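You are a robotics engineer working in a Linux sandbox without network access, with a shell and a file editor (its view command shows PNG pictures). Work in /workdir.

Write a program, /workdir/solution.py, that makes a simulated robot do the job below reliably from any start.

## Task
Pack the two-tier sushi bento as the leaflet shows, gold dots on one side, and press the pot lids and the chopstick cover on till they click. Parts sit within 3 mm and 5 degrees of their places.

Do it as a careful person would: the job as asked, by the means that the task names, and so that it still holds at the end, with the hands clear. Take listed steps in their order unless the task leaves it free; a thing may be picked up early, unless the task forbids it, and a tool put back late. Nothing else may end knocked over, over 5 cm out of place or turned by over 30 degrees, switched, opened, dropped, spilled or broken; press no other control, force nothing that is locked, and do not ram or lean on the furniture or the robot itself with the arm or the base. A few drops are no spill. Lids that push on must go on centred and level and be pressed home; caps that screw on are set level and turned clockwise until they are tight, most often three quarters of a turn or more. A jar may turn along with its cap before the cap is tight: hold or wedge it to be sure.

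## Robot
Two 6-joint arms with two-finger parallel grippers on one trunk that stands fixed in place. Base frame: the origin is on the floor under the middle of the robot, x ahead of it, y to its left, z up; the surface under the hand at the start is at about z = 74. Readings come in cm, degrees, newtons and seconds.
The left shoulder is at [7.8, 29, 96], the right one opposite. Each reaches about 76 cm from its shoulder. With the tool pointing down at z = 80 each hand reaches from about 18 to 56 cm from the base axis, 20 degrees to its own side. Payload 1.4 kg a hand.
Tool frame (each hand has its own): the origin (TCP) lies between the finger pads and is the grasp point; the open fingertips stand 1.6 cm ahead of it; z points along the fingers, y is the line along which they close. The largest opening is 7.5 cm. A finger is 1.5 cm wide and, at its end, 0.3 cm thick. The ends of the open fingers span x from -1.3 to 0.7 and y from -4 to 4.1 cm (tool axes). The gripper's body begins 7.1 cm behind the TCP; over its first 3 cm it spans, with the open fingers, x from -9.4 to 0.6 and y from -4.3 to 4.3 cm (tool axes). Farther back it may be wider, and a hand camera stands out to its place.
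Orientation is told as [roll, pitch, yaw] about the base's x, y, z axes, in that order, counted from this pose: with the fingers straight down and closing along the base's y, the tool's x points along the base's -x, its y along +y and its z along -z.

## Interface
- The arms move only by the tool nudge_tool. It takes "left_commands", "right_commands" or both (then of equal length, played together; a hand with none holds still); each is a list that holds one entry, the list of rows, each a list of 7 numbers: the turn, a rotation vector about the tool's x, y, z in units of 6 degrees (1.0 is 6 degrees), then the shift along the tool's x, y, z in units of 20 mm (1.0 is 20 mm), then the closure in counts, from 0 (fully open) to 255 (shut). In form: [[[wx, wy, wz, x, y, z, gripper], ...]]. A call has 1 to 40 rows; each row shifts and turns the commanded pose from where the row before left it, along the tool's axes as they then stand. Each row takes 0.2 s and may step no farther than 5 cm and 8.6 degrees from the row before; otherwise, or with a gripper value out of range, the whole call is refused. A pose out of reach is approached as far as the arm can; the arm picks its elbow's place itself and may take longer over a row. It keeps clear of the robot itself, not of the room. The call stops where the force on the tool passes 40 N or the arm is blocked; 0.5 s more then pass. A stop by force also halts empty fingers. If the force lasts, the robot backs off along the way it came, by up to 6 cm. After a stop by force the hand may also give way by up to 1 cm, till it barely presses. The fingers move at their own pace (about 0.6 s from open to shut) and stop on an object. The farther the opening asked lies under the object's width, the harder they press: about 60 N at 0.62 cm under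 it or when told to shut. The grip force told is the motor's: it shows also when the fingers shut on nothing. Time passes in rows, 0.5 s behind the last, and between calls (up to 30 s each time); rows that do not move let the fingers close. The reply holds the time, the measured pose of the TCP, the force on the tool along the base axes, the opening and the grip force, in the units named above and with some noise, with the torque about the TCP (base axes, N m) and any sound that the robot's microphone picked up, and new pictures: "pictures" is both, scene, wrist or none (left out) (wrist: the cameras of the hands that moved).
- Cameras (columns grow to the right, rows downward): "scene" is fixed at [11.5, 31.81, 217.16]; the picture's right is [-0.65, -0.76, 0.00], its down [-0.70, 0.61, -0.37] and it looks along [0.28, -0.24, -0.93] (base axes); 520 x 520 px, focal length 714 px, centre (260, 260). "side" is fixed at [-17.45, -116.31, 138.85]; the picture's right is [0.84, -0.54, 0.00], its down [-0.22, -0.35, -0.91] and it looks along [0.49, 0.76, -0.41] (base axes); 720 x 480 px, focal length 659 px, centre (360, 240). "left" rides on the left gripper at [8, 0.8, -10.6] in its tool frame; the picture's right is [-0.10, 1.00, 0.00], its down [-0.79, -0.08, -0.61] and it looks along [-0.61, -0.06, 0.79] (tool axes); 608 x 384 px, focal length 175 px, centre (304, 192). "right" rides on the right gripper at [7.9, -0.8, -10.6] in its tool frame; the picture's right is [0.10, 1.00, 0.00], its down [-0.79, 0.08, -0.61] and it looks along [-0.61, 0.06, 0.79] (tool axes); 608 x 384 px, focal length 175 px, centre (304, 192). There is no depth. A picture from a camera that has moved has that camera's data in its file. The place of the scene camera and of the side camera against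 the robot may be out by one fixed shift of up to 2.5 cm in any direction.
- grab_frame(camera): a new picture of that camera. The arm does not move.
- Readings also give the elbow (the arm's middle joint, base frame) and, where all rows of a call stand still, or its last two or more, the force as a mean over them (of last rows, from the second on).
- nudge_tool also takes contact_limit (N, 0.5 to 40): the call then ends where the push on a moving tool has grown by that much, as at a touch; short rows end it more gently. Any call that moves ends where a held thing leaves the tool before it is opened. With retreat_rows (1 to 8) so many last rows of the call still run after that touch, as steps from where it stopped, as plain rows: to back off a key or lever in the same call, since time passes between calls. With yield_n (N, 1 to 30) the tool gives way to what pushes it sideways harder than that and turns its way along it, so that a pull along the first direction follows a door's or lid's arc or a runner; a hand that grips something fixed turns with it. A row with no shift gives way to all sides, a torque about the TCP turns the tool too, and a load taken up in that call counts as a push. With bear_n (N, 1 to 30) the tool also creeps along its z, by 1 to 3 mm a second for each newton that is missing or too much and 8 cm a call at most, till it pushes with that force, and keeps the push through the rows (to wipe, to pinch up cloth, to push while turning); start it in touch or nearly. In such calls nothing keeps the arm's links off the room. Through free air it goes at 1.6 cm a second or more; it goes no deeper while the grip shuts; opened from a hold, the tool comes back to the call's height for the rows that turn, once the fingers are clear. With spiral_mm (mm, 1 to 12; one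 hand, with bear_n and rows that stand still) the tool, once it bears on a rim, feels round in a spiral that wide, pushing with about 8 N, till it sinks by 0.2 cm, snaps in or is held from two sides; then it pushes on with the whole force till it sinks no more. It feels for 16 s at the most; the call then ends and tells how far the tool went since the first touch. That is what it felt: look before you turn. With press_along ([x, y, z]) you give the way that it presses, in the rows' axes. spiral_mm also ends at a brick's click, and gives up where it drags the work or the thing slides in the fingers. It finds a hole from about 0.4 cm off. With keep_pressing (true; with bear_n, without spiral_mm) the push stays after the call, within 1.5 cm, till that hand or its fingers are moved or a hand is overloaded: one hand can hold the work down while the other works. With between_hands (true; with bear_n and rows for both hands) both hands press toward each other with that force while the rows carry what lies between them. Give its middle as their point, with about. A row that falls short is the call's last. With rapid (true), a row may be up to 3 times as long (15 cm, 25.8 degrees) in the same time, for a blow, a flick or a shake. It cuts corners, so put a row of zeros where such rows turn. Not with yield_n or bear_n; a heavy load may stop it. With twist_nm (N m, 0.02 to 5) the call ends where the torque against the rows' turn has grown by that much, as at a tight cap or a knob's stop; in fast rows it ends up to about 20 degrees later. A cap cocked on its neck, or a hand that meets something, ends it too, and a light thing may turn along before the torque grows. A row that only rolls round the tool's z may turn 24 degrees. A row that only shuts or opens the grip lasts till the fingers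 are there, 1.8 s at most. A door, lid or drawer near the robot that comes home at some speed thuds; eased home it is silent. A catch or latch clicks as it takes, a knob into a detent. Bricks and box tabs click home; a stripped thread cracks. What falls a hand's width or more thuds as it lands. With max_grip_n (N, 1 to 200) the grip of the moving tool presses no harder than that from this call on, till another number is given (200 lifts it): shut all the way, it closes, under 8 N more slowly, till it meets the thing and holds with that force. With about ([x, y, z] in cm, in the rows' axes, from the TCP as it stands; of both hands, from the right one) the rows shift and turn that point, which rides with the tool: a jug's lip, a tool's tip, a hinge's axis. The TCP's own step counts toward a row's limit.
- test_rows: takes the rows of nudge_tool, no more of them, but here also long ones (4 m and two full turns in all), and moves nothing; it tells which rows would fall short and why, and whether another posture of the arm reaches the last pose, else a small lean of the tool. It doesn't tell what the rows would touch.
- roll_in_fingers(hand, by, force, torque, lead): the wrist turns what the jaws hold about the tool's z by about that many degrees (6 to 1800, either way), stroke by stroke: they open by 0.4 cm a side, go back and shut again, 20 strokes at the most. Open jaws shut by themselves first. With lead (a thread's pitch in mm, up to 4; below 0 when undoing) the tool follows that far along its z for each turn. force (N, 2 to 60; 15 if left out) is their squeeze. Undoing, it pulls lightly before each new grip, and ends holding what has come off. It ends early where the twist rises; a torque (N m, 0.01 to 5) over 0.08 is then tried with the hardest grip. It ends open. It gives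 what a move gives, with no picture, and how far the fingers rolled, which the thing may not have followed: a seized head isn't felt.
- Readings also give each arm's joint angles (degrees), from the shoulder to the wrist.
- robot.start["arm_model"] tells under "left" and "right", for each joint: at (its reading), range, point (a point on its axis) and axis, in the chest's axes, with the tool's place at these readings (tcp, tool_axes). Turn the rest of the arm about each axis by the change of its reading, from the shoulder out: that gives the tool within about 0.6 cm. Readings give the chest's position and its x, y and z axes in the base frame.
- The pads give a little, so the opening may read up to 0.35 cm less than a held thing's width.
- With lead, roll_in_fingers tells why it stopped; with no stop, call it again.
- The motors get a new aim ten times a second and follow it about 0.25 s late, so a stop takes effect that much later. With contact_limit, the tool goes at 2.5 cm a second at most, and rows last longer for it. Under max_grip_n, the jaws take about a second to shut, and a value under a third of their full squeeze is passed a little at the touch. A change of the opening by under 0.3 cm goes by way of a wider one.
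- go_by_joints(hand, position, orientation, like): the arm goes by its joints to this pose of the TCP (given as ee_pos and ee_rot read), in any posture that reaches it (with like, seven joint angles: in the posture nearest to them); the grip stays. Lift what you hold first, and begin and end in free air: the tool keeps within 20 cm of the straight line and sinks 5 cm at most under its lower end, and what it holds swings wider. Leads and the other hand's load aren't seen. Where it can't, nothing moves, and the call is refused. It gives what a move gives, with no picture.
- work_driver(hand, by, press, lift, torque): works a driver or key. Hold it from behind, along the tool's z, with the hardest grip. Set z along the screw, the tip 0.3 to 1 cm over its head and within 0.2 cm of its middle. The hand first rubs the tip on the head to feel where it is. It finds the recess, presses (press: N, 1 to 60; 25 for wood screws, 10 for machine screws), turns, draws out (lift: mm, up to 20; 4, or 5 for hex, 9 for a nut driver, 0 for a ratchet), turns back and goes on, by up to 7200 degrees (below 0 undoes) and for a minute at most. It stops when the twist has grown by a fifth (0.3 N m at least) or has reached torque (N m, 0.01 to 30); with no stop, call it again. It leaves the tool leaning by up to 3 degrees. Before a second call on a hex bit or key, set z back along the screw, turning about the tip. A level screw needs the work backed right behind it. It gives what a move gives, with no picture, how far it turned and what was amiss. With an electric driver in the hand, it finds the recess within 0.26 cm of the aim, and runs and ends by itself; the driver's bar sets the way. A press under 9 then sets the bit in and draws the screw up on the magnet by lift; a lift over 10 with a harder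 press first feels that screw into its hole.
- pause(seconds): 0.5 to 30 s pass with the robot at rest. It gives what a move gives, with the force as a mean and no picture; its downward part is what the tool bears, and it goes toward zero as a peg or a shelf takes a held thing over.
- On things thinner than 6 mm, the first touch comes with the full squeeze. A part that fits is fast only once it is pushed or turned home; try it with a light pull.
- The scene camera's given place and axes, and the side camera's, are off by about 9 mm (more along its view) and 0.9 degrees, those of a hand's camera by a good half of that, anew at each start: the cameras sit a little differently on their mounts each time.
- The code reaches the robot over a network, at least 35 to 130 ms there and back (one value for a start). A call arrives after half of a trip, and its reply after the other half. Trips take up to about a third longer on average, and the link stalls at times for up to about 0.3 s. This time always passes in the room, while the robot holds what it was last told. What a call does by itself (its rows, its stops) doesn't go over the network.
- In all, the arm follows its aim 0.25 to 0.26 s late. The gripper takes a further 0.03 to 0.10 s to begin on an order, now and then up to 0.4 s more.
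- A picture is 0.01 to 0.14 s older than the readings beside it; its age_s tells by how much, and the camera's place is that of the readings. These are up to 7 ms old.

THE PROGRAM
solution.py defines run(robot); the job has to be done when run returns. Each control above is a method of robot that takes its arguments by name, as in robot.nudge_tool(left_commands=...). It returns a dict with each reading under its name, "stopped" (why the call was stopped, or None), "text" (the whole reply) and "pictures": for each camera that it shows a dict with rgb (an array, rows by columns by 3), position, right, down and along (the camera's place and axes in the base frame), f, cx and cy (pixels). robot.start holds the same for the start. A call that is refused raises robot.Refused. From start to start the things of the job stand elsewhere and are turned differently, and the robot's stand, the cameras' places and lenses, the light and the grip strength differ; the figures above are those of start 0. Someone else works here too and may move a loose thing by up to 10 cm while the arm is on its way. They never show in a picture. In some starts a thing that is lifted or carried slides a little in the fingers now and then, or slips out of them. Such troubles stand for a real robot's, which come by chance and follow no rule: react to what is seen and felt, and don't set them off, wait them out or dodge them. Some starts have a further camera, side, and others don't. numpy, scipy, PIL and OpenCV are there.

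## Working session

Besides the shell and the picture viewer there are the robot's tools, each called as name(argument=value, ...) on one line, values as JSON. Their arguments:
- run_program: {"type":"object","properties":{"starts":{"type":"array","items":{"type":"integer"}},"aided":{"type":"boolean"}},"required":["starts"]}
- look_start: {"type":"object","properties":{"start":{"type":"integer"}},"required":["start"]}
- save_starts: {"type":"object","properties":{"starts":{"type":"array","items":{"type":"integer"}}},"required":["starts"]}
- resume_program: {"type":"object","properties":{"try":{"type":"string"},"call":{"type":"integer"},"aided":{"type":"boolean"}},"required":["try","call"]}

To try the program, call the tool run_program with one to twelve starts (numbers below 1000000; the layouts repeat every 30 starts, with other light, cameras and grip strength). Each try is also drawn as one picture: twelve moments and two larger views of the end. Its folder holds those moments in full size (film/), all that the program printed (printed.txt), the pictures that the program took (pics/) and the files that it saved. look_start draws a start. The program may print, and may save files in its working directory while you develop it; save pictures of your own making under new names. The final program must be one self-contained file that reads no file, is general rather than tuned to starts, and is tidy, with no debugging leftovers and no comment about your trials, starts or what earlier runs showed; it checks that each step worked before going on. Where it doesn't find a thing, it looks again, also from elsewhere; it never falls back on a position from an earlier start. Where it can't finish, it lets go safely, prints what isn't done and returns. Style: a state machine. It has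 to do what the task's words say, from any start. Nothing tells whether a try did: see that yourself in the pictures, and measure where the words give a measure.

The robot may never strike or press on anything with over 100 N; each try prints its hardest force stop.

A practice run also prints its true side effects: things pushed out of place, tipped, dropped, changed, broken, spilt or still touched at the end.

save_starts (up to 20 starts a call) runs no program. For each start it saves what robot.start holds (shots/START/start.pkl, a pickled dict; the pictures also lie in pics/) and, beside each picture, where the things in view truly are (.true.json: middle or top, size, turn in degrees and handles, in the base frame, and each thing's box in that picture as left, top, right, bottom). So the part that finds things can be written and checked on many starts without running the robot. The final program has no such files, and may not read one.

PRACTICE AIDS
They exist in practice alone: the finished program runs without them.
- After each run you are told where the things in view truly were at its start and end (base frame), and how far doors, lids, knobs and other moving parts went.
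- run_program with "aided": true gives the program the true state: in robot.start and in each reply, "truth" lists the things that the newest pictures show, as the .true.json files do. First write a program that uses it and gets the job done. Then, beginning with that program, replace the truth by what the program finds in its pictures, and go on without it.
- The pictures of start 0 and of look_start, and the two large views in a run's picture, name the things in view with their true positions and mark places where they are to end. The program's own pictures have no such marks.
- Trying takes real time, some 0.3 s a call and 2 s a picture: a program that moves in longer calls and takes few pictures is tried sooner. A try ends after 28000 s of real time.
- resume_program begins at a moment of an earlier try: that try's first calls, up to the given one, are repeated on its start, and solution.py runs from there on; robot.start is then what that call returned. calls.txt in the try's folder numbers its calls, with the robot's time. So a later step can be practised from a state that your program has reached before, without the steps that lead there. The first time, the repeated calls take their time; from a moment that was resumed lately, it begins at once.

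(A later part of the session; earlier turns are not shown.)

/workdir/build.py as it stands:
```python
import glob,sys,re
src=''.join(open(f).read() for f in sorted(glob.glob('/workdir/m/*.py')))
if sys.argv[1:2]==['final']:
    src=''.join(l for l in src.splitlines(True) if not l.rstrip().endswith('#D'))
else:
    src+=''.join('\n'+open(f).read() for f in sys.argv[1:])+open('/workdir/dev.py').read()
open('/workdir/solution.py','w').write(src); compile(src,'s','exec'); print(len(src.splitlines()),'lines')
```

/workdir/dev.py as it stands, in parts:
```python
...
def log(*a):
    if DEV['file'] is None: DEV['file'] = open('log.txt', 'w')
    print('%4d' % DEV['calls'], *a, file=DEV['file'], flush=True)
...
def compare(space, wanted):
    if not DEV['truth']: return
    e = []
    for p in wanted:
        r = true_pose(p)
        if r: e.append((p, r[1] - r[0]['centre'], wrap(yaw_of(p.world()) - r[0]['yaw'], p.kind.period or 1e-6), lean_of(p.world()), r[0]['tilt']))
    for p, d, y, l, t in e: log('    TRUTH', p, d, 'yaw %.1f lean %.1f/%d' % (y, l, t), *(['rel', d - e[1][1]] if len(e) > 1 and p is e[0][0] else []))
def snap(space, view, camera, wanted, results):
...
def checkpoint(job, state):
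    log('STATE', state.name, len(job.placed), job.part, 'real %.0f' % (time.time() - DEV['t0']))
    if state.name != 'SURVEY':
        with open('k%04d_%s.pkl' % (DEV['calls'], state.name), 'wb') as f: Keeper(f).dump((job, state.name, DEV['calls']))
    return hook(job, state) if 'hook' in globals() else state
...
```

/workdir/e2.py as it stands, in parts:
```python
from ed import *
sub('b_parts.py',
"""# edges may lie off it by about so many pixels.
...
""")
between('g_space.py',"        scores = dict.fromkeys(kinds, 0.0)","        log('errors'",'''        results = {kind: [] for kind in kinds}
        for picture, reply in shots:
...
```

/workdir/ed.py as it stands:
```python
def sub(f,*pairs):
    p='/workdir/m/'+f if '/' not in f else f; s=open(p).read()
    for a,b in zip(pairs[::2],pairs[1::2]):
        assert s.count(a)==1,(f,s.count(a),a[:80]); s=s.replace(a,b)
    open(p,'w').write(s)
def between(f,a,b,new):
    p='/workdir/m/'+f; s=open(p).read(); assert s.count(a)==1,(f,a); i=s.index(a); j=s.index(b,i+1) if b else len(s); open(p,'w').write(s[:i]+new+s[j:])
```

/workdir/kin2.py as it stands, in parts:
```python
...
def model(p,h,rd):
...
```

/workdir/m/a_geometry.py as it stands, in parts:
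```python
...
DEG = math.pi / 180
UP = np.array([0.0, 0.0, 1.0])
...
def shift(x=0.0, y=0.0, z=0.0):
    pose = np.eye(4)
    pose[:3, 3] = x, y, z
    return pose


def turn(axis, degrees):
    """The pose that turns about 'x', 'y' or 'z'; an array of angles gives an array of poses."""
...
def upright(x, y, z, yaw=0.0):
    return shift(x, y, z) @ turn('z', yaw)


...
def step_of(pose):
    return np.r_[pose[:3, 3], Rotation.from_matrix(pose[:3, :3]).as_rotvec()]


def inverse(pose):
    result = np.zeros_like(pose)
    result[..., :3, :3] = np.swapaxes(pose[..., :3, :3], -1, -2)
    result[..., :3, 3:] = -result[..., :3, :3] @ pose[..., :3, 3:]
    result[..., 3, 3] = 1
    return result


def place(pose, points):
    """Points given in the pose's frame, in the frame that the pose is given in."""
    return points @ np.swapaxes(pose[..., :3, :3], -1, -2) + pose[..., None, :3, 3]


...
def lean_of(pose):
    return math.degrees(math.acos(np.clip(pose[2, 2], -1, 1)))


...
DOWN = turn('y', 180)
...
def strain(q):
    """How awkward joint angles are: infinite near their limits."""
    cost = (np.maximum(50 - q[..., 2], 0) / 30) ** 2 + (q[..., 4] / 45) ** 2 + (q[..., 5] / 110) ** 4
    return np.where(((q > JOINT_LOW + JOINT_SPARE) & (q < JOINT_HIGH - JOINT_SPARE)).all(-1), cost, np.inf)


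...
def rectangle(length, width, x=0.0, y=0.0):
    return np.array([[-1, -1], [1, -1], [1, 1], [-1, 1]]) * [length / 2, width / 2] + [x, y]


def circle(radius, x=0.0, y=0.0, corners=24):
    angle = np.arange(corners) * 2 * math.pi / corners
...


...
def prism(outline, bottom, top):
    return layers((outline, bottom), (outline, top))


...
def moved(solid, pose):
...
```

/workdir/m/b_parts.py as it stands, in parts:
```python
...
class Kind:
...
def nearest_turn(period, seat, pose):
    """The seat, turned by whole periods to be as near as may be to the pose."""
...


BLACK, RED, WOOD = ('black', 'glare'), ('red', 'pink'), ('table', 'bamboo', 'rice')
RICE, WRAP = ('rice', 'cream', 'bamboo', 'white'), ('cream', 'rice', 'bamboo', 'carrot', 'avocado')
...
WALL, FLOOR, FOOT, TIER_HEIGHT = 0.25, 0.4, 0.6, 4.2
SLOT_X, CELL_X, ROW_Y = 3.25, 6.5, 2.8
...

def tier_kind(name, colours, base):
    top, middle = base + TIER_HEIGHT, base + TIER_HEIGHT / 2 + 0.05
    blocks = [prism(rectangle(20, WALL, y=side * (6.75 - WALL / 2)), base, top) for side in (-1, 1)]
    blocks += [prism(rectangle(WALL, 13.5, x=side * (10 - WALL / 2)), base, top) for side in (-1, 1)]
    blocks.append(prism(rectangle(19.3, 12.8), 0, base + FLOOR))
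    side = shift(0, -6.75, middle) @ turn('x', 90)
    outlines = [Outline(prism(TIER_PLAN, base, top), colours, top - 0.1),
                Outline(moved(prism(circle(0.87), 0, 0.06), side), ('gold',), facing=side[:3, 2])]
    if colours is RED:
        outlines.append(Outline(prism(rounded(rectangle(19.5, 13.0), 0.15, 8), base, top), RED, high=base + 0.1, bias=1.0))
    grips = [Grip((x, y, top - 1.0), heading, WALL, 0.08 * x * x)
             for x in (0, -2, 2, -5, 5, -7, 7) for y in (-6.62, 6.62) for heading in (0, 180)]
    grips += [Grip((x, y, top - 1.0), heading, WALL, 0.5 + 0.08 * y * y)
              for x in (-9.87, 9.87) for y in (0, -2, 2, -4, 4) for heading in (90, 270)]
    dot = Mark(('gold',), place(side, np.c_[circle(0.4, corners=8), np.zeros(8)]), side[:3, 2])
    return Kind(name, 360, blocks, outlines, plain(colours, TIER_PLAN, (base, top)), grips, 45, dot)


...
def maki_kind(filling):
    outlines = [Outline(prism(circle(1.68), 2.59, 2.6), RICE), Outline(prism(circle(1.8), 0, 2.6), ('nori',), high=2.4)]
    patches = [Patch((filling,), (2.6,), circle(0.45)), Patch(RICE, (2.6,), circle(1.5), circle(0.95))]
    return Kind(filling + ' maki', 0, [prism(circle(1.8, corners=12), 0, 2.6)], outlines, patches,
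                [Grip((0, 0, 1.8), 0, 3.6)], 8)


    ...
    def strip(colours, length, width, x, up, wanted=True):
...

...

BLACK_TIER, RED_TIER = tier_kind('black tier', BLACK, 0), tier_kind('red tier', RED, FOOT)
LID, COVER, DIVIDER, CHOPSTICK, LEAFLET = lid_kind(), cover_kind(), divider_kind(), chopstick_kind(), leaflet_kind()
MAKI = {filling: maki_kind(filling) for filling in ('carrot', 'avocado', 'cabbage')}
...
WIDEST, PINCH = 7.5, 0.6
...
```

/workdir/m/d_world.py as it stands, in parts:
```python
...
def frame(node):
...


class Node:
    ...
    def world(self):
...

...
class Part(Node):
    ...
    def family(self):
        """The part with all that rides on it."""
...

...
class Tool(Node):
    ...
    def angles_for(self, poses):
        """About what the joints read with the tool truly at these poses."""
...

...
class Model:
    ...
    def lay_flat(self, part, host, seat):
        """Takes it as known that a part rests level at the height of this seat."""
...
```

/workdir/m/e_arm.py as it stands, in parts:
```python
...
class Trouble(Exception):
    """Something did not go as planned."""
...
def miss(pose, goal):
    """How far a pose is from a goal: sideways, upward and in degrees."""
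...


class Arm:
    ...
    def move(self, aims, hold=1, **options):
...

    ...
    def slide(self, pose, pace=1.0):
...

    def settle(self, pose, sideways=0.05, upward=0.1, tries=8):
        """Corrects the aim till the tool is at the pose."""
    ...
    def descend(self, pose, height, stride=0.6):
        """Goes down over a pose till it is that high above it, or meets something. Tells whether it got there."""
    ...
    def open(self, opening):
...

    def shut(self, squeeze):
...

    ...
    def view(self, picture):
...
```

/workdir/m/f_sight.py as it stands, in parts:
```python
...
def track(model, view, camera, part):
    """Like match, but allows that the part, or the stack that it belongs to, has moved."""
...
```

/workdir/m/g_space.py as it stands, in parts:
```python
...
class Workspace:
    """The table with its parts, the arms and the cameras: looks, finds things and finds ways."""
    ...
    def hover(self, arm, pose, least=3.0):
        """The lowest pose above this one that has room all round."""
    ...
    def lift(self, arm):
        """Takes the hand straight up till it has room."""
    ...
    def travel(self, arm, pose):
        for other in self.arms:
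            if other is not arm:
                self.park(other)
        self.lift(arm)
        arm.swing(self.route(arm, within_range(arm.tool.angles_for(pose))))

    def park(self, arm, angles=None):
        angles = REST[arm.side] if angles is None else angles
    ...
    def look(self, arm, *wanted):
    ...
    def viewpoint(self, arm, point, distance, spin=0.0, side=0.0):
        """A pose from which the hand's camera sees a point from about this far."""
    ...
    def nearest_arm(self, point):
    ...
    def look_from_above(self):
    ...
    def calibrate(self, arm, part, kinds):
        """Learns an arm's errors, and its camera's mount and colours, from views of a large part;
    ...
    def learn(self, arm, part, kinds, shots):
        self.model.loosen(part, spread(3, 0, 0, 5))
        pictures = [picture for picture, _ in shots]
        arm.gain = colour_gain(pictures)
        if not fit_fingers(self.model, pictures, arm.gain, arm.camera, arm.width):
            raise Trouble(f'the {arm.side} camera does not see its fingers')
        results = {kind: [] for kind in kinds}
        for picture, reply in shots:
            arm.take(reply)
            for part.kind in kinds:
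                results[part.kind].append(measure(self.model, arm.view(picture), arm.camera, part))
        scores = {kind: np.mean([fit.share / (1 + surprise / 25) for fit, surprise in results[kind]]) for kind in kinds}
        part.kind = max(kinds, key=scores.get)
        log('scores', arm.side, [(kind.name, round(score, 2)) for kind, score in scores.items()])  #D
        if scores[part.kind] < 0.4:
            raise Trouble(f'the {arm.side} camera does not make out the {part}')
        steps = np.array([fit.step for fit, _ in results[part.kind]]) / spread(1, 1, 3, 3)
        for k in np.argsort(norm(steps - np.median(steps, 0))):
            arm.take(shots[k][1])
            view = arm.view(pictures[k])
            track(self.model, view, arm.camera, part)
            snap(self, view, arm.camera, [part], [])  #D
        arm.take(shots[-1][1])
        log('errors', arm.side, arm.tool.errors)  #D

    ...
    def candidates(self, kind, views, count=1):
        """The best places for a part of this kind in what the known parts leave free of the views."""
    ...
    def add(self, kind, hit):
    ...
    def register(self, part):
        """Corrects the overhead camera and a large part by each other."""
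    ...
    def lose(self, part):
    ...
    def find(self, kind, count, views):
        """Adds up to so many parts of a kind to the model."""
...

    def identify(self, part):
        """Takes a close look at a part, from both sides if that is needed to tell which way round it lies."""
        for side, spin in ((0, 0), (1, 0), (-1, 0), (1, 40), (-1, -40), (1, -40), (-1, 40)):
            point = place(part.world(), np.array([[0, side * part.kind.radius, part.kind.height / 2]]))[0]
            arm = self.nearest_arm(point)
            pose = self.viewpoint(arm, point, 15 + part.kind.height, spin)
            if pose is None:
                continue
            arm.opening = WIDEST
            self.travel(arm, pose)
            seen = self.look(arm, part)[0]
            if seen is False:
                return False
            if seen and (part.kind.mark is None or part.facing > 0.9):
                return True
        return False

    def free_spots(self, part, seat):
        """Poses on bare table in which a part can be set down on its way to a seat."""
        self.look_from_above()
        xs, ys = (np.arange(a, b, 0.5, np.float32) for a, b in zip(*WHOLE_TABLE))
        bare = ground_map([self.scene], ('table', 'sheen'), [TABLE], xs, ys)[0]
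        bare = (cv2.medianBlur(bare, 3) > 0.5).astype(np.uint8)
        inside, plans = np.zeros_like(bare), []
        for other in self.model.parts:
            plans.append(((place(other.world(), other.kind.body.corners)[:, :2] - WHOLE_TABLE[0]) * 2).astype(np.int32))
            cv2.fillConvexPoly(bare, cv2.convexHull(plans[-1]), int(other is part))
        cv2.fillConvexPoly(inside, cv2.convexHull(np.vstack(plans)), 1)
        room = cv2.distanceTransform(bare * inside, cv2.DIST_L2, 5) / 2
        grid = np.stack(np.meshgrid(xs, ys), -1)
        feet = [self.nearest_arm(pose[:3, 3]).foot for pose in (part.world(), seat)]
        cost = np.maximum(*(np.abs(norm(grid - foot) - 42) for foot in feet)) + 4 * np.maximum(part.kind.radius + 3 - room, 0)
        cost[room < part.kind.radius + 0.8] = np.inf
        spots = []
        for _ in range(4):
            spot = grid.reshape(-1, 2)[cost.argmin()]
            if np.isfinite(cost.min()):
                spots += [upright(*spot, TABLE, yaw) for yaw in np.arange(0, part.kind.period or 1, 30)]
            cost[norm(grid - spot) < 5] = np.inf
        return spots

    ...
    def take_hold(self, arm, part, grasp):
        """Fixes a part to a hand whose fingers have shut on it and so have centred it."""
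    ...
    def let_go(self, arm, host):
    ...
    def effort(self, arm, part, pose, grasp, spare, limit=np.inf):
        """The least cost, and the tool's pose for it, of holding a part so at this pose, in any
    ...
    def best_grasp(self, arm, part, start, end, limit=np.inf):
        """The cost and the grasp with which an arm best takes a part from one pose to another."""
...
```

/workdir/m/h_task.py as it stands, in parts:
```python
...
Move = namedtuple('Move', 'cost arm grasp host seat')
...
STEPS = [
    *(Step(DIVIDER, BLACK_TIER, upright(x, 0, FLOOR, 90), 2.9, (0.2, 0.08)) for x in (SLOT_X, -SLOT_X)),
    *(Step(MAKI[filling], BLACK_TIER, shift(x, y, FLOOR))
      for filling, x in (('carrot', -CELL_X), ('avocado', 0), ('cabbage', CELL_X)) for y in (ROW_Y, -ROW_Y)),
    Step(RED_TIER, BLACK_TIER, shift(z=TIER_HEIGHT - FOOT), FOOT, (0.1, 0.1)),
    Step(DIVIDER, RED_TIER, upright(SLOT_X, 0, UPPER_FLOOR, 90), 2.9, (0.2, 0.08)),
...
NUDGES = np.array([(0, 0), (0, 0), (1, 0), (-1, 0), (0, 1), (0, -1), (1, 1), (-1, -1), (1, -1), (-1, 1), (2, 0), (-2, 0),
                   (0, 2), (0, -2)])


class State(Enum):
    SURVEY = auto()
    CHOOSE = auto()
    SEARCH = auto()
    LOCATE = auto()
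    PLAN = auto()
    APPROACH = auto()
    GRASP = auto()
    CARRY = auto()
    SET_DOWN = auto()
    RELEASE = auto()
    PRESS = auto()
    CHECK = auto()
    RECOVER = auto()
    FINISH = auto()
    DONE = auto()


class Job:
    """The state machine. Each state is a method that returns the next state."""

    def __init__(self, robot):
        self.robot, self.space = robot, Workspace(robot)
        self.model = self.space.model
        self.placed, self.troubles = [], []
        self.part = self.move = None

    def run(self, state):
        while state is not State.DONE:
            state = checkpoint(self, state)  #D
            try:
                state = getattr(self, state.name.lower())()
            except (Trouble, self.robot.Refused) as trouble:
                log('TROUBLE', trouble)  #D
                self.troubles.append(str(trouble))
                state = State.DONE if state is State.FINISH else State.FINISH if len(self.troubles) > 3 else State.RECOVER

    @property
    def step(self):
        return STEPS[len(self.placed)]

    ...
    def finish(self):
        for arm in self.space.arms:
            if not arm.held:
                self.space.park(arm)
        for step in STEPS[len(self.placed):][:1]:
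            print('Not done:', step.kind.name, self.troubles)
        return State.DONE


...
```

```bash
cd /workdir && cat > e3.py <<'E'
from ed import *
sub('b_parts.py',"prism(circle(1.68), 2.59, 2.6), RICE","prism(circle(1.71), 2.64, 2.65), RICE",
"def tier_kind(name, colours, base):","def tier_kind(name, colours, base, slots):",
"    blocks.append(prism(rectangle(19.3, 12.8), 0, base + FLOOR))\n","    blocks.append(prism(rectangle(19.3, 12.8), 0, base + FLOOR))\n    blocks += [prism(rectangle(0.9, 0.6, x, y), base, base + 3.2) for x in slots for y in (-6.25, 6.25)]\n",
"tier_kind('black tier', BLACK, 0), tier_kind('red tier', RED, FOOT)","tier_kind('black tier', BLACK, 0, (-SLOT_X, SLOT_X))\nRED_TIER = tier_kind('red tier', RED, FOOT, (SLOT_X,))",
"BLACK_TIER, RED_TIER = tier_kind","BLACK_TIER = tier_kind")
between('g_space.py',"    def identify(","    def free_spots",'''    def identify(self, part, host=None):
        """Takes a close look at a part, from both sides if that is needed to tell which way round it lies."""
        for side, spin in ((0, 0), (1, 0), (-1, 0), (1, 40), (-1, -40), (1, -40), (-1, 40)):
            point = place(part.world(), np.array([[0, side * part.kind.radius, part.kind.height / 2]]))[0]
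            arm = self.nearest_arm(point)
            if not arm.held:
                arm.opening = WIDEST
            pose = self.viewpoint(arm, point, 15 + part.kind.height, spin)
            if pose is None:
                continue
            self.travel(arm, pose)
            seen = self.look(arm, host, part)[-1]
            if seen is False:
                return False
            if seen and (part.kind.mark is None or part.facing > 0.9):
                return True
        return False

''')
sub('g_space.py',"""            if not arm.held:
                arm.opening = WIDEST
            pose = self.viewpoint""","""            self.lift(arm)
            if not arm.held:
                arm.opening = WIDEST
            pose = self.viewpoint""")
between('h_task.py',"class State(Enum)",None,'''class State(Enum):
    SURVEY = auto()
    CHOOSE = auto()
    SEARCH = auto()
    LOCATE = auto()
    PLAN = auto()
    APPROACH = auto()
    GRASP = auto()
    CARRY = auto()
    SET_DOWN = auto()
    RELEASE = auto()
    PRESS = auto()
    CHECK = auto()
    INSPECT = auto()
    RECOVER = auto()
    FINISH = auto()
    DONE = auto()


class Job:
    """The state machine. Each state is a method that returns the next state."""

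    def __init__(self, robot):
        self.robot, self.space = robot, Workspace(robot)
        self.model = self.space.model
        self.placed, self.uncovered = [None] * len(STEPS), []
        self.troubles, self.redone = [[] for _ in STEPS], [0] * len(STEPS)
        self.index, self.part, self.move, self.origin = 0, None, None, None

    def run(self, state):
        while state is not State.DONE:
            state = checkpoint(self, state)  #D
            try:
                state = getattr(self, state.name.lower())()
            except (Trouble, self.robot.Refused) as trouble:
                log('TROUBLE', trouble)  #D
                self.troubles[self.index].append(str(trouble))
                count = len(self.troubles[self.index])
                state = State.DONE if state is State.FINISH else State.FINISH if count > PATIENCE else State.RECOVER

    @property
    def step(self):
        return STEPS[self.index]

    def parts(self, kind):
        return [part for part in self.model.parts if part.kind is kind]

    def seat(self, step):
        return self.parts(step.host)[0].world() @ step.seat

    def goal(self, offset=(0, 0)):
        """Where the present move is to leave the part."""
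        return nearest_turn(self.part.kind.period, frame(self.move.host) @ self.move.seat @ shift(*offset), self.part.world())

    def grip(self):
        """Where the tool has to be to grasp the part."""
        held = self.move.arm.pose() @ inverse(self.move.grasp.pose)
        return nearest_turn(self.part.kind.period, self.part.world(), held) @ self.move.grasp.pose

    def holding(self):
        """Whether the fingers stand as wide as the part."""
        return max(self.move.grasp.width - 0.6, 0.1) < self.move.arm.width < self.move.grasp.width + 0.6

    def sits(self, index, within):
        """Measures by sight whether the part of a step sits in its place."""
        step, part = STEPS[index], self.placed[index]
        host = self.parts(step.host)[0]
        if not self.space.identify(part, host):
            return False
        seat = nearest_turn(part.kind.period, self.seat(step), part.world())
        log('CHECK', part, step_of(inverse(seat) @ part.world()) * [1, 1, 1, 57, 57, 57])  #D
        if abs(miss(part.world(), seat)[1]) > 0.3 or lean_of(part.world()) > (1.5 if part.kind.large else 6):
            return False
        self.model.lay_flat(part, host, step.seat)
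        aside, _, turned = miss(part.world(), nearest_turn(part.kind.period, self.seat(step), part.world()))
        log('  flat', step_of(inverse(self.seat(step)) @ part.world())[:2], '%.2f %.1f' % (aside, turned))  #D
        compare(self.space, [part, host])  #D
        return aside < (0.45 if step.entry else within) and turned < 18 * within

    def undo(self, index):
        """Marks a step as still to be done."""
        self.index, self.placed[index] = index, None
        self.redone[index] += 1
        if self.redone[index] > 3:
            raise Trouble(f'the {self.step.kind.name} does not stay in its place')

    # States

    def survey(self):
        """Finds everything from above, and learns the errors of arms and cameras."""
        space = self.space
        space.look_from_above()
        space.find(LEAFLET, 1, [space.scene])
        dark = space.add(BLACK_TIER, min(space.candidates(LID, [space.scene], 2), key=lambda hit: abs(hit.y)))
        space.calibrate(space.right, dark, (BLACK_TIER, LID))
        space.register(dark)
        for kind in (LID if dark.kind is BLACK_TIER else BLACK_TIER, RED_TIER, COVER):
            for part in space.find(kind, 1, [space.scene] + space.recent):
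                space.register(part)
        kinds = [step.kind for step in STEPS]
        for kind in sorted(dict.fromkeys(kinds), key=lambda kind: kind is CHOPSTICK):
            if kinds.count(kind) > len(self.parts(kind)):
                space.find(kind, kinds.count(kind) - len(self.parts(kind)), [space.scene])
        snap(space, space.scene, space.overhead, [], [])  #D
        space.calibrate(space.left, dark, (dark.kind,))
        space.identify(self.parts(BLACK_TIER)[0])
        return State.CHOOSE

    def choose(self):
        """Takes up the first step that is not done, with the part for it that lies nearest to its seat."""
        if all(self.placed):
            return State.INSPECT if self.uncovered else State.FINISH
        self.index = self.placed.index(None)
        if self.step.kind.large and self.uncovered:
            return State.INSPECT
        loose = [part for part in self.parts(self.step.kind) if part not in self.placed]
        if not loose:
            return State.SEARCH
        self.part = min(loose, key=lambda part: miss(part.world(), self.seat(self.step))[0])
        return State.LOCATE

    def search(self):
        """Looks for a part that is not where it was."""
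        space = self.space
        space.look_from_above()
        if not space.find(self.step.kind, 1, [space.scene]):
            raise Trouble(f'the {self.step.kind.name} is not to be found')
        return State.CHOOSE

    def locate(self):
        if not self.space.identify(self.part):
            self.space.lose(self.part)
            raise Trouble(f'the {self.part} is not where it was')
        return State.PLAN

    def plan(self):
        """Chooses the arm and the grasp, and a spot to set the part down on the way if one move will not do."""
        space, part, seat = self.space, self.part, self.seat(self.step)
        moves = []
        for arm in space.arms:
            cost, grasp = space.best_grasp(arm, part, part.world(), seat)
            moves.append(Move(cost, arm, grasp, self.parts(self.step.host)[0], self.step.seat))
        self.move = min(moves, key=lambda move: move.cost)
        if self.move.cost > 4:
            for spot in space.free_spots(part, seat):
                onward = 3 + min(space.best_grasp(arm, part, spot, seat, self.move.cost)[0] for arm in space.arms)
                for arm in space.arms:
                    cost, grasp = space.best_grasp(arm, part, part.world(), spot, self.move.cost - onward)
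                    if cost + onward < self.move.cost:
                        self.move = Move(cost + onward, arm, grasp, None, spot)
        if self.move.grasp is None:
            raise Trouble(f'the {part} is out of reach')
        log('move', part, self.move.arm.side, '%.1f' % self.move.cost, self.move.host, step_of(self.move.grasp.pose @ DOWN) * [1, 1, 1, 57, 57, 57])  #D
        return State.APPROACH

    def approach(self):
        """Brings the open fingers about the part."""
        space, part, (_, arm, grasp, _, _) = self.space, self.part, self.move
        planned = space.effort(arm, part, part.world(), grasp, 1.6)[1]
        arm.opening = min(grasp.width + 1.6, WIDEST)
        space.travel(arm, space.hover(arm, planned))
        for height in (min(part.kind.height, 2.5) + 0.3, 0):
            if not space.look(arm, part)[0] or miss(self.grip(), planned)[0] > 2:
                raise Trouble(f'the {part} is not where it was')
            arm.settle(shift(z=miss(arm.pose(), self.grip())[1]) @ self.grip(), 0.15, 1.0)
            if not arm.descend(self.grip(), height):
                raise Trouble(f'the fingers met something on their way to the {part}')
        return State.GRASP

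    def grasp(self):
        """Shuts the fingers, lifts the part a little and makes sure that it has come along."""
        space, part, (_, arm, grasp, _, _) = self.space, self.part, self.move
        space.look(arm, part)
        arm.settle(self.grip(), 0.08, 0.15)
        arm.shut(part.kind.squeeze)
        log('width', arm.width, grasp.width, arm.reply[arm.side + '_gripper_force'])  #D
        if not self.holding():
            raise Trouble(f'the fingers missed the {part}')
        space.take_hold(arm, part, grasp)
        self.origin = part.world()
        arm.slide(shift(z=2.0) @ arm.pose(), 0.5)
        seen = space.look(arm, part)[0]
        if (seen is False and grasp.width < 1) or not self.holding():
            raise Trouble(f'the {part} has not come along')
        log('in hand', step_of(part.pose @ grasp.pose) * [1, 1, 1, 57, 57, 57])  #D
        return State.CARRY

    def carry(self):
        """Takes the part over its seat; a large one stays high, so that it does not hide its host."""
        space, part, (_, arm, grasp, host, seat) = self.space, self.part, self.move
        tool = space.effort(arm, part, frame(host) @ seat, grasp._replace(pose=inverse(part.pose)), 0.8)[1]
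        if tool is None:
            tool = space.effort(arm, part, frame(host) @ seat, grasp, 0.8)[1]
        if tool is None:
            raise Trouble(f'the {part} cannot be set down as it is held')
        space.travel(arm, space.hover(arm, tool, 7 if part.kind.large else 2))
        return State.SET_DOWN

    def watch(self):
        """Looks at the held part and its host, and tells how far the part is from its goal."""
        seen = self.space.look(self.move.arm, self.part, self.move.host)
        if not self.holding():
            raise Trouble(f'the {self.part} is not in the hand')
        if self.move.host and seen[1] is False:
            raise Trouble(f'the {self.move.host} is not where it was')
        return miss(self.part.world(), self.goal())

    def align(self, offset, height, within):
        """Brings the held part to this height over its seat, by sight; tells whether it got there."""
        arm, part = self.move.arm, self.part
        for _ in range(5):
            self.watch()
            tool = self.goal(offset) @ inverse(part.pose)
            aside, above, turned = miss(part.world(), self.goal(offset))
            log('  align %.2f: %.2f %.2f %.1f' % (height, aside, above, turned))  #D
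            error, low = aside + turned * DEG * part.kind.radius / 3, above < height + 0.3
            if error < within and low:
                break
            if error > 0.3 and not low:
                arm.settle(shift(z=above) @ tool, 0.15, 0.5)
            if not arm.descend(tool, height if above < height + 4 else height + 2):
                return False
            if above < height + 4:
                arm.settle(shift(z=height) @ tool, within * 0.6, 0.15)
            if error < 2 * within and low:
                break
        return True

    def set_down(self):
        """Aligns the part over its seat and lowers it; where it meets an edge it is lifted and tried a little aside."""
        (_, arm, _, host, seat), part = self.move, self.part
        entry, play = (self.step.entry, np.array(self.step.play)) if host else (0.0, np.array([0.3, 0.3]))
        for offset in NUDGES * play:
            if self.align(offset, entry + (0.5 if part.kind.radius > 6 else 0.35), 0.1 if host else 0.3):
                arm.descend(self.goal(offset) @ inverse(part.pose), entry - 0.2, 0.3)
                arm.descend(self.goal(offset) @ inverse(part.pose), -1.0)
            aside, height, turned = self.watch()
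            log('  seated?', offset, step_of(inverse(self.goal()) @ part.world()) * [1, 1, 1, 57, 57, 57])  #D
            if self.step.push and host or height < (min(entry / 2 + 0.03, 0.6) if entry else 0.4 if host else 0.8):
                break
            arm.slide(shift(z=max(entry - height, 0) + 0.8) @ arm.pose(), 0.5)
        else:
            raise Trouble(f'the {part} does not go in')
        if host and not entry:
            self.model.lay_flat(part, host, seat)
            for _ in range(3):
                aside, _, turned = miss(part.world(), self.goal())
                log('  shove %.2f %.1f' % (aside, turned))  #D
                if aside < 0.1 and turned < 2:
                    break
                arm.settle(shift(z=0.05) @ self.goal() @ inverse(part.pose), 0.06, 0.1)
                self.watch()
        return State.RELEASE

    def release(self):
        space, (_, arm, _, host, _) = self.space, self.move
        space.let_go(arm, host)
        arm.open(arm.width + 0.8)
        arm.slide(shift(z=2.0) @ arm.pose(), 0.5)
        space.lift(arm)
        if host is None:
            return State.LOCATE
        return State.PRESS if self.step.push else State.CHECK

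    def press(self):
        """Presses the part home with the shut fingers."""
        space, part, arm = self.space, self.part, self.move.arm
        space.identify(part, self.move.host)
        log('before press', step_of(inverse(self.goal()) @ part.world()) * [1, 1, 1, 57, 57, 57])  #D
        arm.shut(20)
        log('shut', arm.width)  #D
        top = part.world()[:3, 3] + part.kind.height * UP
        bearing = math.degrees(math.atan2(top[1] - arm.foot[1], top[0] - arm.foot[0]))
        for pitch in (0, 10, 20, 30):
            tool = upright(*top, bearing) @ turn('y', -pitch) @ DOWN @ shift(z=-1.6)
            if strain(arm.tool.angles_for(shift(z=2) @ tool)) < 1:
                break
        space.travel(arm, space.hover(arm, tool, 2))
        space.look(arm, self.move.host, part)
        tool[:3, 3] += part.world()[:3, 3] + part.kind.height * UP - top
        arm.descend(tool, 0.3)
        arm.settle(shift(z=0.3) @ tool, 0.08)
        arm.play([], 20, bear_n=self.step.push, press_along=[*map(float, -arm.pose()[2, :3])])
        log('pressed', miss(arm.pose(), tool), arm.reply[arm.side + '_force'], [l for l in arm.reply['text'].split('\\n') if 'left' not in l])  #D
        arm.aim = arm.tool.reading
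        arm.slide(shift(z=3) @ tool)
        return State.CHECK

    def check(self):
        """Accepts the step if its part sits well."""
        self.placed[self.index] = self.part
        if self.sits(self.index, 0.2 if self.redone[self.index] < 2 else 0.27) or self.step.push:
            self.uncovered.append(self.index)
        else:
            self.undo(self.index)
        return State.CHOOSE

    def inspect(self):
        """Makes sure that the parts have stayed in their places, before they are covered."""
        while self.uncovered:
            index = self.uncovered.pop()
            if self.placed[index].family() == [self.placed[index]] and not self.sits(index, 0.27) and not STEPS[index].push:
                self.undo(index)
                break
        return State.CHOOSE

    def recover(self):
        """Gets the hands clear, and finds out from above what has moved."""
        space = self.space
        for arm in space.arms:
            if arm.held and not self.holding():
                space.lose(arm.held)
                arm.held = None
            if not arm.held and not arm.opening:
                arm.open(arm.width + 1.0)
            space.lift(arm)
        if len(self.troubles[self.index]) > 2:  #D
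            return State.FINISH  #D
        space.look_from_above()
        for part in self.model.parts:
            if part.kind.large and part.parent is None and part.kind.outlines:
                space.register(part)
        if self.move and self.move.arm.held:
            if self.move.host and not space.identify(self.move.host):
                raise Trouble(f'the {self.move.host} is not to be found')
            return State.CARRY
        return State.CHOOSE

    def finish(self):
        for arm in self.space.arms:
            if not arm.held:
                self.space.park(arm)
        if not all(self.placed):
            print('Not done:', self.step.kind.name, self.troubles[self.index])
        return State.DONE


def run(robot):
    Job(robot).run(State.SURVEY)
''')
sub('h_task.py',"                   (0, 2), (0, -2)])\n","                   (0, 2), (0, -2)])\nPATIENCE = 8\n")
sub('g_space.py',"            track(self.model, view, arm.camera, part)\n            snap","            track(self.model, view, arm.camera, part)\n            view.pose = arm.camera.world()\n            self.recent = self.recent[-7:] + [view]\n            snap")
E
python3 e3.py && cat > x_skip.py <<'E'


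def hook(job, state):
    if state.name == 'CHOOSE' and not any(job.placed):
        for i, s in enumerate(STEPS):
            if s.kind is DIVIDER or s.kind in MAKI.values(): job.placed[i] = True
    return state
E
python3 build.py x_skip.py && cat > st.py <<'E'
import sys,glob,re
for d in sorted(glob.glob('/workdir/runs/%s*'%sys.argv[1]),key=lambda d:int(d.split('start')[1])):
    out=[]
    for l in open(d+'/log.txt'):
        c,_,l=l.strip().partition(' ')
        if l.startswith('move'): w=l.split(' [')[0].split(); out.append('%s:%s%s'%(c,w[1][:4]+('' if w[2] in('left','right') else w[2][:2]),'>'if w[-1]=='None' else '')+('L' if ' left ' in l else ''))
        elif l.startswith('TROUBLE'): out.append('[%s %s]'%(c,l[8:]))
        elif l.startswith('REPLY'): out.append('{%s %s}'%(c,l[6:][:int(sys.argv[2]) if sys.argv[2:] else 60]))
        elif l.startswith('  seated?') and out: out[-1]+='.'
        elif l.startswith('Traceback'): out.append('CRASH')
        elif l.startswith('real time'): out.append('END %s %.0fs'%(c,float(l.split()[2])))
    print(d.split('_')[1],' '.join(out))
E
```

```text
1959 lines
```

run_program(starts=[3,10,19,0,5,6], aided=true)

```text
start 3: the program ran to its end; ended at 352 s after 168 calls; force stops 0; side effects: none; picture: runs/016_start3/film.png
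truly, at the start (base frame, cm): black bento tier middle [49.1, -21.3, 76.1], turned -95.0 degrees; red bento tier middle [56.7, -47.8, 76.4], turned -83.0 degrees; bento divider middle [30.4, 17.7, 75.9], turned -87.0 degrees; bento divider middle [33.5, 17.9, 75.9], turned -87.0 degrees; bento divider middle [36.7, 18.1, 75.9], turned -87.0 degrees; carrot maki middle [59.3, -2.1, 75.9], turned -13.0 degrees; carrot maki middle [44.2, 21.1, 75.6], turned 0.0 degrees; avocado maki middle [30.8, -7.4, 75.3], turned -135.0 degrees; avocado maki middle [29.9, 5.7, 75.3], turned 92.0 degrees; cabbage maki middle [53.2, -3.4, 75.9], turned -134.0 degrees; cabbage maki middle [56.2, 27.8, 75.3], turned -78.0 degrees; rice paper roll middle [43.4, -0.6, 75.5], turned 177.0 degrees; rice ball middle [46.6, 11.5, 75.9], turned 179.0 degrees; peanut sauce pot middle [31.7, -59.0, 75.1], turned 1.0 degrees; chilli sauce pot middle [44.5, -62.9, 75.1], turned 96.0 degrees; bento lid middle [38.8, -44.4, 75.2], turned -83.0 degrees
truly, at the end (base frame, cm): black bento tier middle [48.8, -21.4, 76.1], turned -97.0 degrees; red bento tier middle [48.7, -21.3, 80.0], turned -97.0 degrees; bento divider middle [30.4, 17.7, 75.9], turned -87.0 degrees; bento divider middle [33.5, 17.9, 75.9], turned -87.0 degrees; bento divider middle [36.7, 18.1, 75.9], turned -87.0 degrees; carrot maki middle [59.3, -2.1, 75.9], turned -13.0 degrees; carrot maki middle [44.2, 21.1, 75.6], turned 0.0 degrees; avocado maki middle [30.8, -7.4, 75.3], turned -135.0 degrees; avocado maki middle [29.9, 5.7, 75.3], turned 92.0 degrees; cabbage maki middle [53.2, -3.4, 75.9], turned -134.0 degrees; cabbage maki middle [56.2, 27.8, 75.3], turned -78.0 degrees; rice paper roll middle [43.4, -0.6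, 75.5], turned 177.0 degrees; rice ball middle [46.6, 11.5, 75.9], turned 179.0 degrees; peanut sauce pot middle [31.7, -59.0, 75.1], turned 1.0 degrees; chilli sauce pot middle [50.8, -28.0, 79.7], turned -135.0 degrees; bento lid middle [38.8, -44.4, 75.2], turned -83.0 degrees
Not done: chilli pot ['the right hand is held back', 'the chilli pot is out of reach', 'the chilli pot is out of reach']

start 10: the program ran to its end; ended at 529 s after 336 calls; force stops 0; side effects: bento pot1 is still touched; picture: runs/016_start10/film.png
truly, at the start (base frame, cm): black bento tier middle [42.5, -25.0, 76.1], turned -90.0 degrees; red bento tier middle [53.8, -49.0, 76.4], turned -79.0 degrees; bento divider middle [24.5, 15.1, 75.9], turned -97.0 degrees; bento divider middle [27.6, 14.7, 75.9], turned -97.0 degrees; bento divider middle [30.8, 14.3, 75.9], turned -97.0 degrees; carrot maki middle [62.0, 13.3, 75.3], turned 131.0 degrees; carrot maki middle [61.7, 0.8, 75.3], turned -146.0 degrees; avocado maki middle [52.2, -2.3, 75.9], turned -148.0 degrees; avocado maki middle [40.5, 22.4, 75.3], turned -71.0 degrees; cabbage maki middle [36.1, -11.5, 75.3], turned -87.0 degrees; cabbage maki middle [40.0, 0.2, 75.6], turned 16.0 degrees; rice paper roll middle [44.6, 9.1, 76.1], turned 111.0 degrees; rice ball middle [26.6, -2.4, 75.7], turned -84.0 degrees; peanut sauce pot middle [30.5, -63.5, 75.1], turned -22.0 degrees; chilli sauce pot middle [39.0, -75.1, 75.1], turned -25.0 degrees; bento lid middle [33.7, -46.4, 75.2], turned 0.0 degrees
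truly, at the end (base frame, cm): black bento tier middle [42.6, -25.1, 76.1], turned -89.0 degrees; red bento tier middle [42.7, -25.0, 80.0], turned -89.0 degrees; bento divider middle [24.5, 15.1, 75.9], turned -97.0 degrees; bento divider middle [27.6, 14.7, 75.9], turned -97.0 degrees; bento divider middle [30.8, 14.3, 75.9], turned -97.0 degrees; carrot maki middle [62.0, 13.3, 75.3], turned 131.0 degrees; carrot maki middle [61.7, 0.8, 75.3], turned -146.0 degrees; avocado maki middle [52.2, -2.3, 75.9], turned -148.0 degrees; avocado maki middle [40.5, 22.4, 75.3], turned -71.0 degrees; cabbage maki middle [36.1, -11.5, 75.3], turned -87.0 degrees; cabbage maki middle [40.0, 0.2, 75.6], turned 16.0 degrees; rice paper roll middle [44.6, 9.1, 76.1], turned 111.0 degrees; rice ball middle [26.6, -2.4, 75.7], turned -84.0 degrees; peanut sauce pot middle [30.5, -63.5, 75.1], turned -22.0 degrees; chilli sauce pot middle [45.3, -31.1, 83.9], turned -40.0 degrees; bento lid middle [33.7, -46.4, 75.2], turned 0.0 degrees
Not done: chilli pot ['the right hand is held back', 'the right hand is held back', 'the right hand is held back']

start 19: the program ran to its end; ended at 648 s after 447 calls; force stops 0; side effects: bento pot1 is still touched; picture: runs/016_start19/film.png
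truly, at the start (base frame, cm): black bento tier middle [37.2, -24.0, 76.1], turned -90.0 degrees; red bento tier middle [48.6, -50.8, 76.4], turned -107.0 degrees; bento divider middle [21.9, 13.9, 75.9], turned -74.0 degrees; bento divider middle [25.0, 14.7, 75.9], turned -74.0 degrees; bento divider middle [28.1, 15.6, 75.9], turned -74.0 degrees; carrot maki middle [61.7, 10.6, 75.3], turned -128.0 degrees; carrot maki middle [44.0, 11.8, 75.9], turned -100.0 degrees; avocado maki middle [26.5, -4.6, 75.8], turned -96.0 degrees; avocado maki middle [36.5, 21.9, 75.3], turned -66.0 degrees; cabbage maki middle [44.4, 21.7, 75.3], turned 149.0 degrees; cabbage maki middle [60.8, 0.2, 75.3], turned 147.0 degrees; rice paper roll middle [38.0, -8.7, 76.1], turned -71.0 degrees; rice ball middle [35.1, 6.2, 75.7], turned 109.0 degrees; peanut sauce pot middle [22.5, -72.4, 75.1], turned -172.0 degrees; chilli sauce pot middle [46.4, -69.2, 75.1], turned 29.0 degrees; bento lid middle [29.5, -49.0, 75.2], turned -90.0 degrees
truly, at the end (base frame, cm): black bento tier middle [37.6, -24.0, 76.1], turned -90.0 degrees; red bento tier middle [37.7, -23.9, 80.0], turned -90.0 degrees; bento divider middle [21.9, 13.9, 75.9], turned -74.0 degrees; bento divider middle [25.0, 14.7, 75.9], turned -74.0 degrees; bento divider middle [28.1, 15.6, 75.9], turned -74.0 degrees; carrot maki middle [61.7, 10.6, 75.3], turned -128.0 degrees; carrot maki middle [44.0, 11.8, 75.9], turned -100.0 degrees; avocado maki middle [26.5, -4.6, 75.8], turned -96.0 degrees; avocado maki middle [36.5, 21.9, 75.3], turned -66.0 degrees; cabbage maki middle [44.4, 21.7, 75.3], turned 149.0 degrees; cabbage maki middle [60.8, 0.2, 75.3], turned 147.0 degrees; rice paper roll middle [38.0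, -8.7, 76.1], turned -71.0 degrees; rice ball middle [35.1, 6.2, 75.7], turned 109.0 degrees; peanut sauce pot middle [22.5, -72.4, 75.1], turned -172.0 degrees; chilli sauce pot middle [40.2, -24.4, 84.9], turned 153.0 degrees; bento lid middle [29.5, -49.0, 75.2], turned -90.0 degrees
Not done: chilli pot ['the chilli pot does not go in', 'the chilli pot does not go in', 'the chilli pot does not go in']

start 0: the program ran to its end; ended at 441 s after 192 calls; force stops 0; side effects: none; picture: runs/016_start0/film.png
truly, at the start (base frame, cm): black bento tier middle [50.7, -9.5, 76.1], turned -85.0 degrees; red bento tier middle [61.1, -32.9, 76.4], turned -90.0 degrees; bento divider middle [39.4, 24.3, 75.9], turned -81.0 degrees; bento divider middle [42.6, 24.8, 75.9], turned -81.0 degrees; bento divider middle [45.7, 25.3, 75.9], turned -81.0 degrees; carrot maki middle [36.9, 11.5, 75.7], turned 100.0 degrees; carrot maki middle [57.5, 40.9, 75.3], turned 12.0 degrees; avocado maki middle [68.9, 4.6, 75.8], turned -159.0 degrees; avocado maki middle [56.5, 11.7, 75.9], turned 31.0 degrees; cabbage maki middle [60.4, 5.1, 75.9], turned 78.0 degrees; cabbage maki middle [43.2, 40.2, 75.3], turned 171.0 degrees; rice paper roll middle [65.9, 12.6, 76.1], turned -65.0 degrees; rice ball middle [46.1, 9.1, 75.7], turned 106.0 degrees; peanut sauce pot middle [34.2, -35.3, 75.1], turned 86.0 degrees; chilli sauce pot middle [65.1, -51.9, 75.1], turned -126.0 degrees; bento lid middle [44.7, -31.7, 75.2], turned -90.0 degrees
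truly, at the end (base frame, cm): black bento tier middle [50.7, -9.5, 76.1], turned -85.0 degrees; red bento tier middle [50.8, -9.5, 80.0], turned -84.0 degrees; bento divider middle [39.4, 24.3, 75.9], turned -81.0 degrees; bento divider middle [42.6, 24.8, 75.9], turned -81.0 degrees; bento divider middle [45.7, 25.3, 75.9], turned -81.0 degrees; carrot maki middle [36.9, 11.5, 75.7], turned 100.0 degrees; carrot maki middle [57.5, 40.9, 75.3], turned 12.0 degrees; avocado maki middle [68.9, 4.6, 75.8], turned -159.0 degrees; avocado maki middle [56.5, 11.7, 75.9], turned 31.0 degrees; cabbage maki middle [60.4, 5.1, 75.9], turned 78.0 degrees; cabbage maki middle [43.2, 40.2, 75.3], turned 171.0 degrees; rice paper roll middle [65.9, 12.6, 76.1], turned -65.0 degrees; rice ball middle [46.1, 9.1, 75.7], turned 106.0 degrees; peanut sauce pot middle [34.2, -35.3, 75.1], turned 86.0 degrees; chilli sauce pot middle [54.2, -15.6, 79.7], turned -120.0 degrees; bento lid middle [44.7, -31.7, 75.2], turned -90.0 degrees
Not done: chilli pot ['the chilli pot is not where it was', 'the chilli pot is not where it was', 'the chilli pot is not where it was']

start 5: the program ran to its end; ended at 449 s after 290 calls; force stops 0; side effects: bento pot1 is still touched; picture: runs/016_start5/film.png
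truly, at the start (base frame, cm): black bento tier middle [42.8, -25.1, 76.1], turned -91.0 degrees; red bento tier middle [51.9, -48.6, 76.4], turned -97.0 degrees; bento divider middle [26.6, 12.3, 75.9], turned -108.0 degrees; bento divider middle [29.6, 11.3, 75.9], turned -108.0 degrees; bento divider middle [32.7, 10.3, 75.9], turned -108.0 degrees; carrot maki middle [24.4, -12.2, 75.3], turned 117.0 degrees; carrot maki middle [42.7, 8.2, 75.9], turned 100.0 degrees; avocado maki middle [58.4, -10.3, 75.3], turned -57.0 degrees; avocado maki middle [54.4, 6.7, 75.9], turned -175.0 degrees; cabbage maki middle [63.6, 4.7, 75.3], turned 71.0 degrees; cabbage maki middle [48.9, 22.7, 75.3], turned 172.0 degrees; rice paper roll middle [50.1, -7.8, 76.1], turned -95.0 degrees; rice ball middle [34.5, -1.5, 75.8], turned -139.0 degrees; peanut sauce pot middle [67.4, -56.7, 75.1], turned 61.0 degrees; chilli sauce pot middle [53.1, -68.1, 75.1], turned 42.0 degrees; bento lid middle [31.7, -52.6, 75.2], turned -103.0 degrees
truly, at the end (base frame, cm): black bento tier middle [42.5, -25.2, 76.1], turned -92.0 degrees; red bento tier middle [42.4, -25.2, 80.0], turned -92.0 degrees; bento divider middle [26.6, 12.3, 75.9], turned -108.0 degrees; bento divider middle [29.6, 11.3, 75.9], turned -108.0 degrees; bento divider middle [32.7, 10.3, 75.9], turned -108.0 degrees; carrot maki middle [24.4, -12.2, 75.3], turned 117.0 degrees; carrot maki middle [42.7, 8.2, 75.9], turned 100.0 degrees; avocado maki middle [58.4, -10.3, 75.3], turned -57.0 degrees; avocado maki middle [54.4, 6.7, 75.9], turned -175.0 degrees; cabbage maki middle [63.6, 4.7, 75.3], turned 71.0 degrees; cabbage maki middle [48.9, 22.7, 75.3], turned 172.0 degrees; rice paper roll middle [50.1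, -7.8, 76.1], turned -95.0 degrees; rice ball middle [34.5, -1.5, 75.8], turned -139.0 degrees; peanut sauce pot middle [67.4, -56.7, 75.1], turned 61.0 degrees; chilli sauce pot middle [50.2, -28.3, 87.4], turned 139.0 degrees; bento lid middle [31.7, -52.6, 75.2], turned -103.0 degrees
Not done: chilli pot ['the right hand is held back', 'the right hand is held back', 'the right hand is held back']

start 6: the program ran to its end; ended at 421 s after 217 calls; force stops 0; side effects: none; picture: runs/016_start6/film.png
truly, at the start (base frame, cm): black bento tier middle [42.5, -15.1, 76.1], turned -84.0 degrees; red bento tier middle [55.8, -51.9, 76.4], turned 107.0 degrees; bento divider middle [28.6, 18.6, 75.9], turned -85.0 degrees; bento divider middle [31.7, 18.9, 75.9], turned -85.0 degrees; bento divider middle [34.9, 19.1, 75.9], turned -85.0 degrees; carrot maki middle [21.7, 2.8, 75.3], turned -60.0 degrees; carrot maki middle [34.7, 1.4, 75.8], turned 101.0 degrees; avocado maki middle [61.9, 24.9, 75.3], turned -35.0 degrees; avocado maki middle [28.9, 34.1, 75.3], turned -46.0 degrees; cabbage maki middle [48.8, 24.6, 75.9], turned -90.0 degrees; cabbage maki middle [71.4, 15.3, 75.3], turned 105.0 degrees; rice paper roll middle [57.6, 0.3, 75.9], turned -137.0 degrees; rice ball middle [49.1, 33.6, 75.3], turned -150.0 degrees; peanut sauce pot middle [22.5, -35.9, 75.1], turned 14.0 degrees; chilli sauce pot middle [26.4, -55.7, 75.1], turned 62.0 degrees; bento lid middle [33.7, -41.5, 75.2], turned -89.0 degrees
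truly, at the end (base frame, cm): black bento tier middle [42.5, -15.1, 76.1], turned -84.0 degrees; red bento tier middle [42.4, -15.1, 80.0], turned -85.0 degrees; bento divider middle [28.6, 18.6, 75.9], turned -85.0 degrees; bento divider middle [31.7, 18.9, 75.9], turned -85.0 degrees; bento divider middle [34.9, 19.1, 75.9], turned -85.0 degrees; carrot maki middle [21.7, 2.8, 75.3], turned -60.0 degrees; carrot maki middle [34.7, 1.4, 75.8], turned 101.0 degrees; avocado maki middle [61.9, 24.9, 75.3], turned -35.0 degrees; avocado maki middle [28.9, 34.1, 75.3], turned -46.0 degrees; cabbage maki middle [48.8, 24.6, 75.9], turned -90.0 degrees; cabbage maki middle [71.4, 15.3, 75.3], turned 105.0 degrees; rice paper roll middle [57.6, 0.3, 75.9], turned -137.0 degrees; rice ball middle [49.1, 33.6, 75.3], turned -150.0 degrees; peanut sauce pot middle [22.5, -35.9, 75.1], turned 14.0 degrees; chilli sauce pot middle [45.8, -21.2, 79.7], turned -170.0 degrees; bento lid middle [33.7, -41.5, 75.2], turned -89.0 degrees
Not done: chilli pot ['the fingers missed the chilli pot', 'the fingers missed the chilli pot', 'the fingers missed the chilli pot']
```

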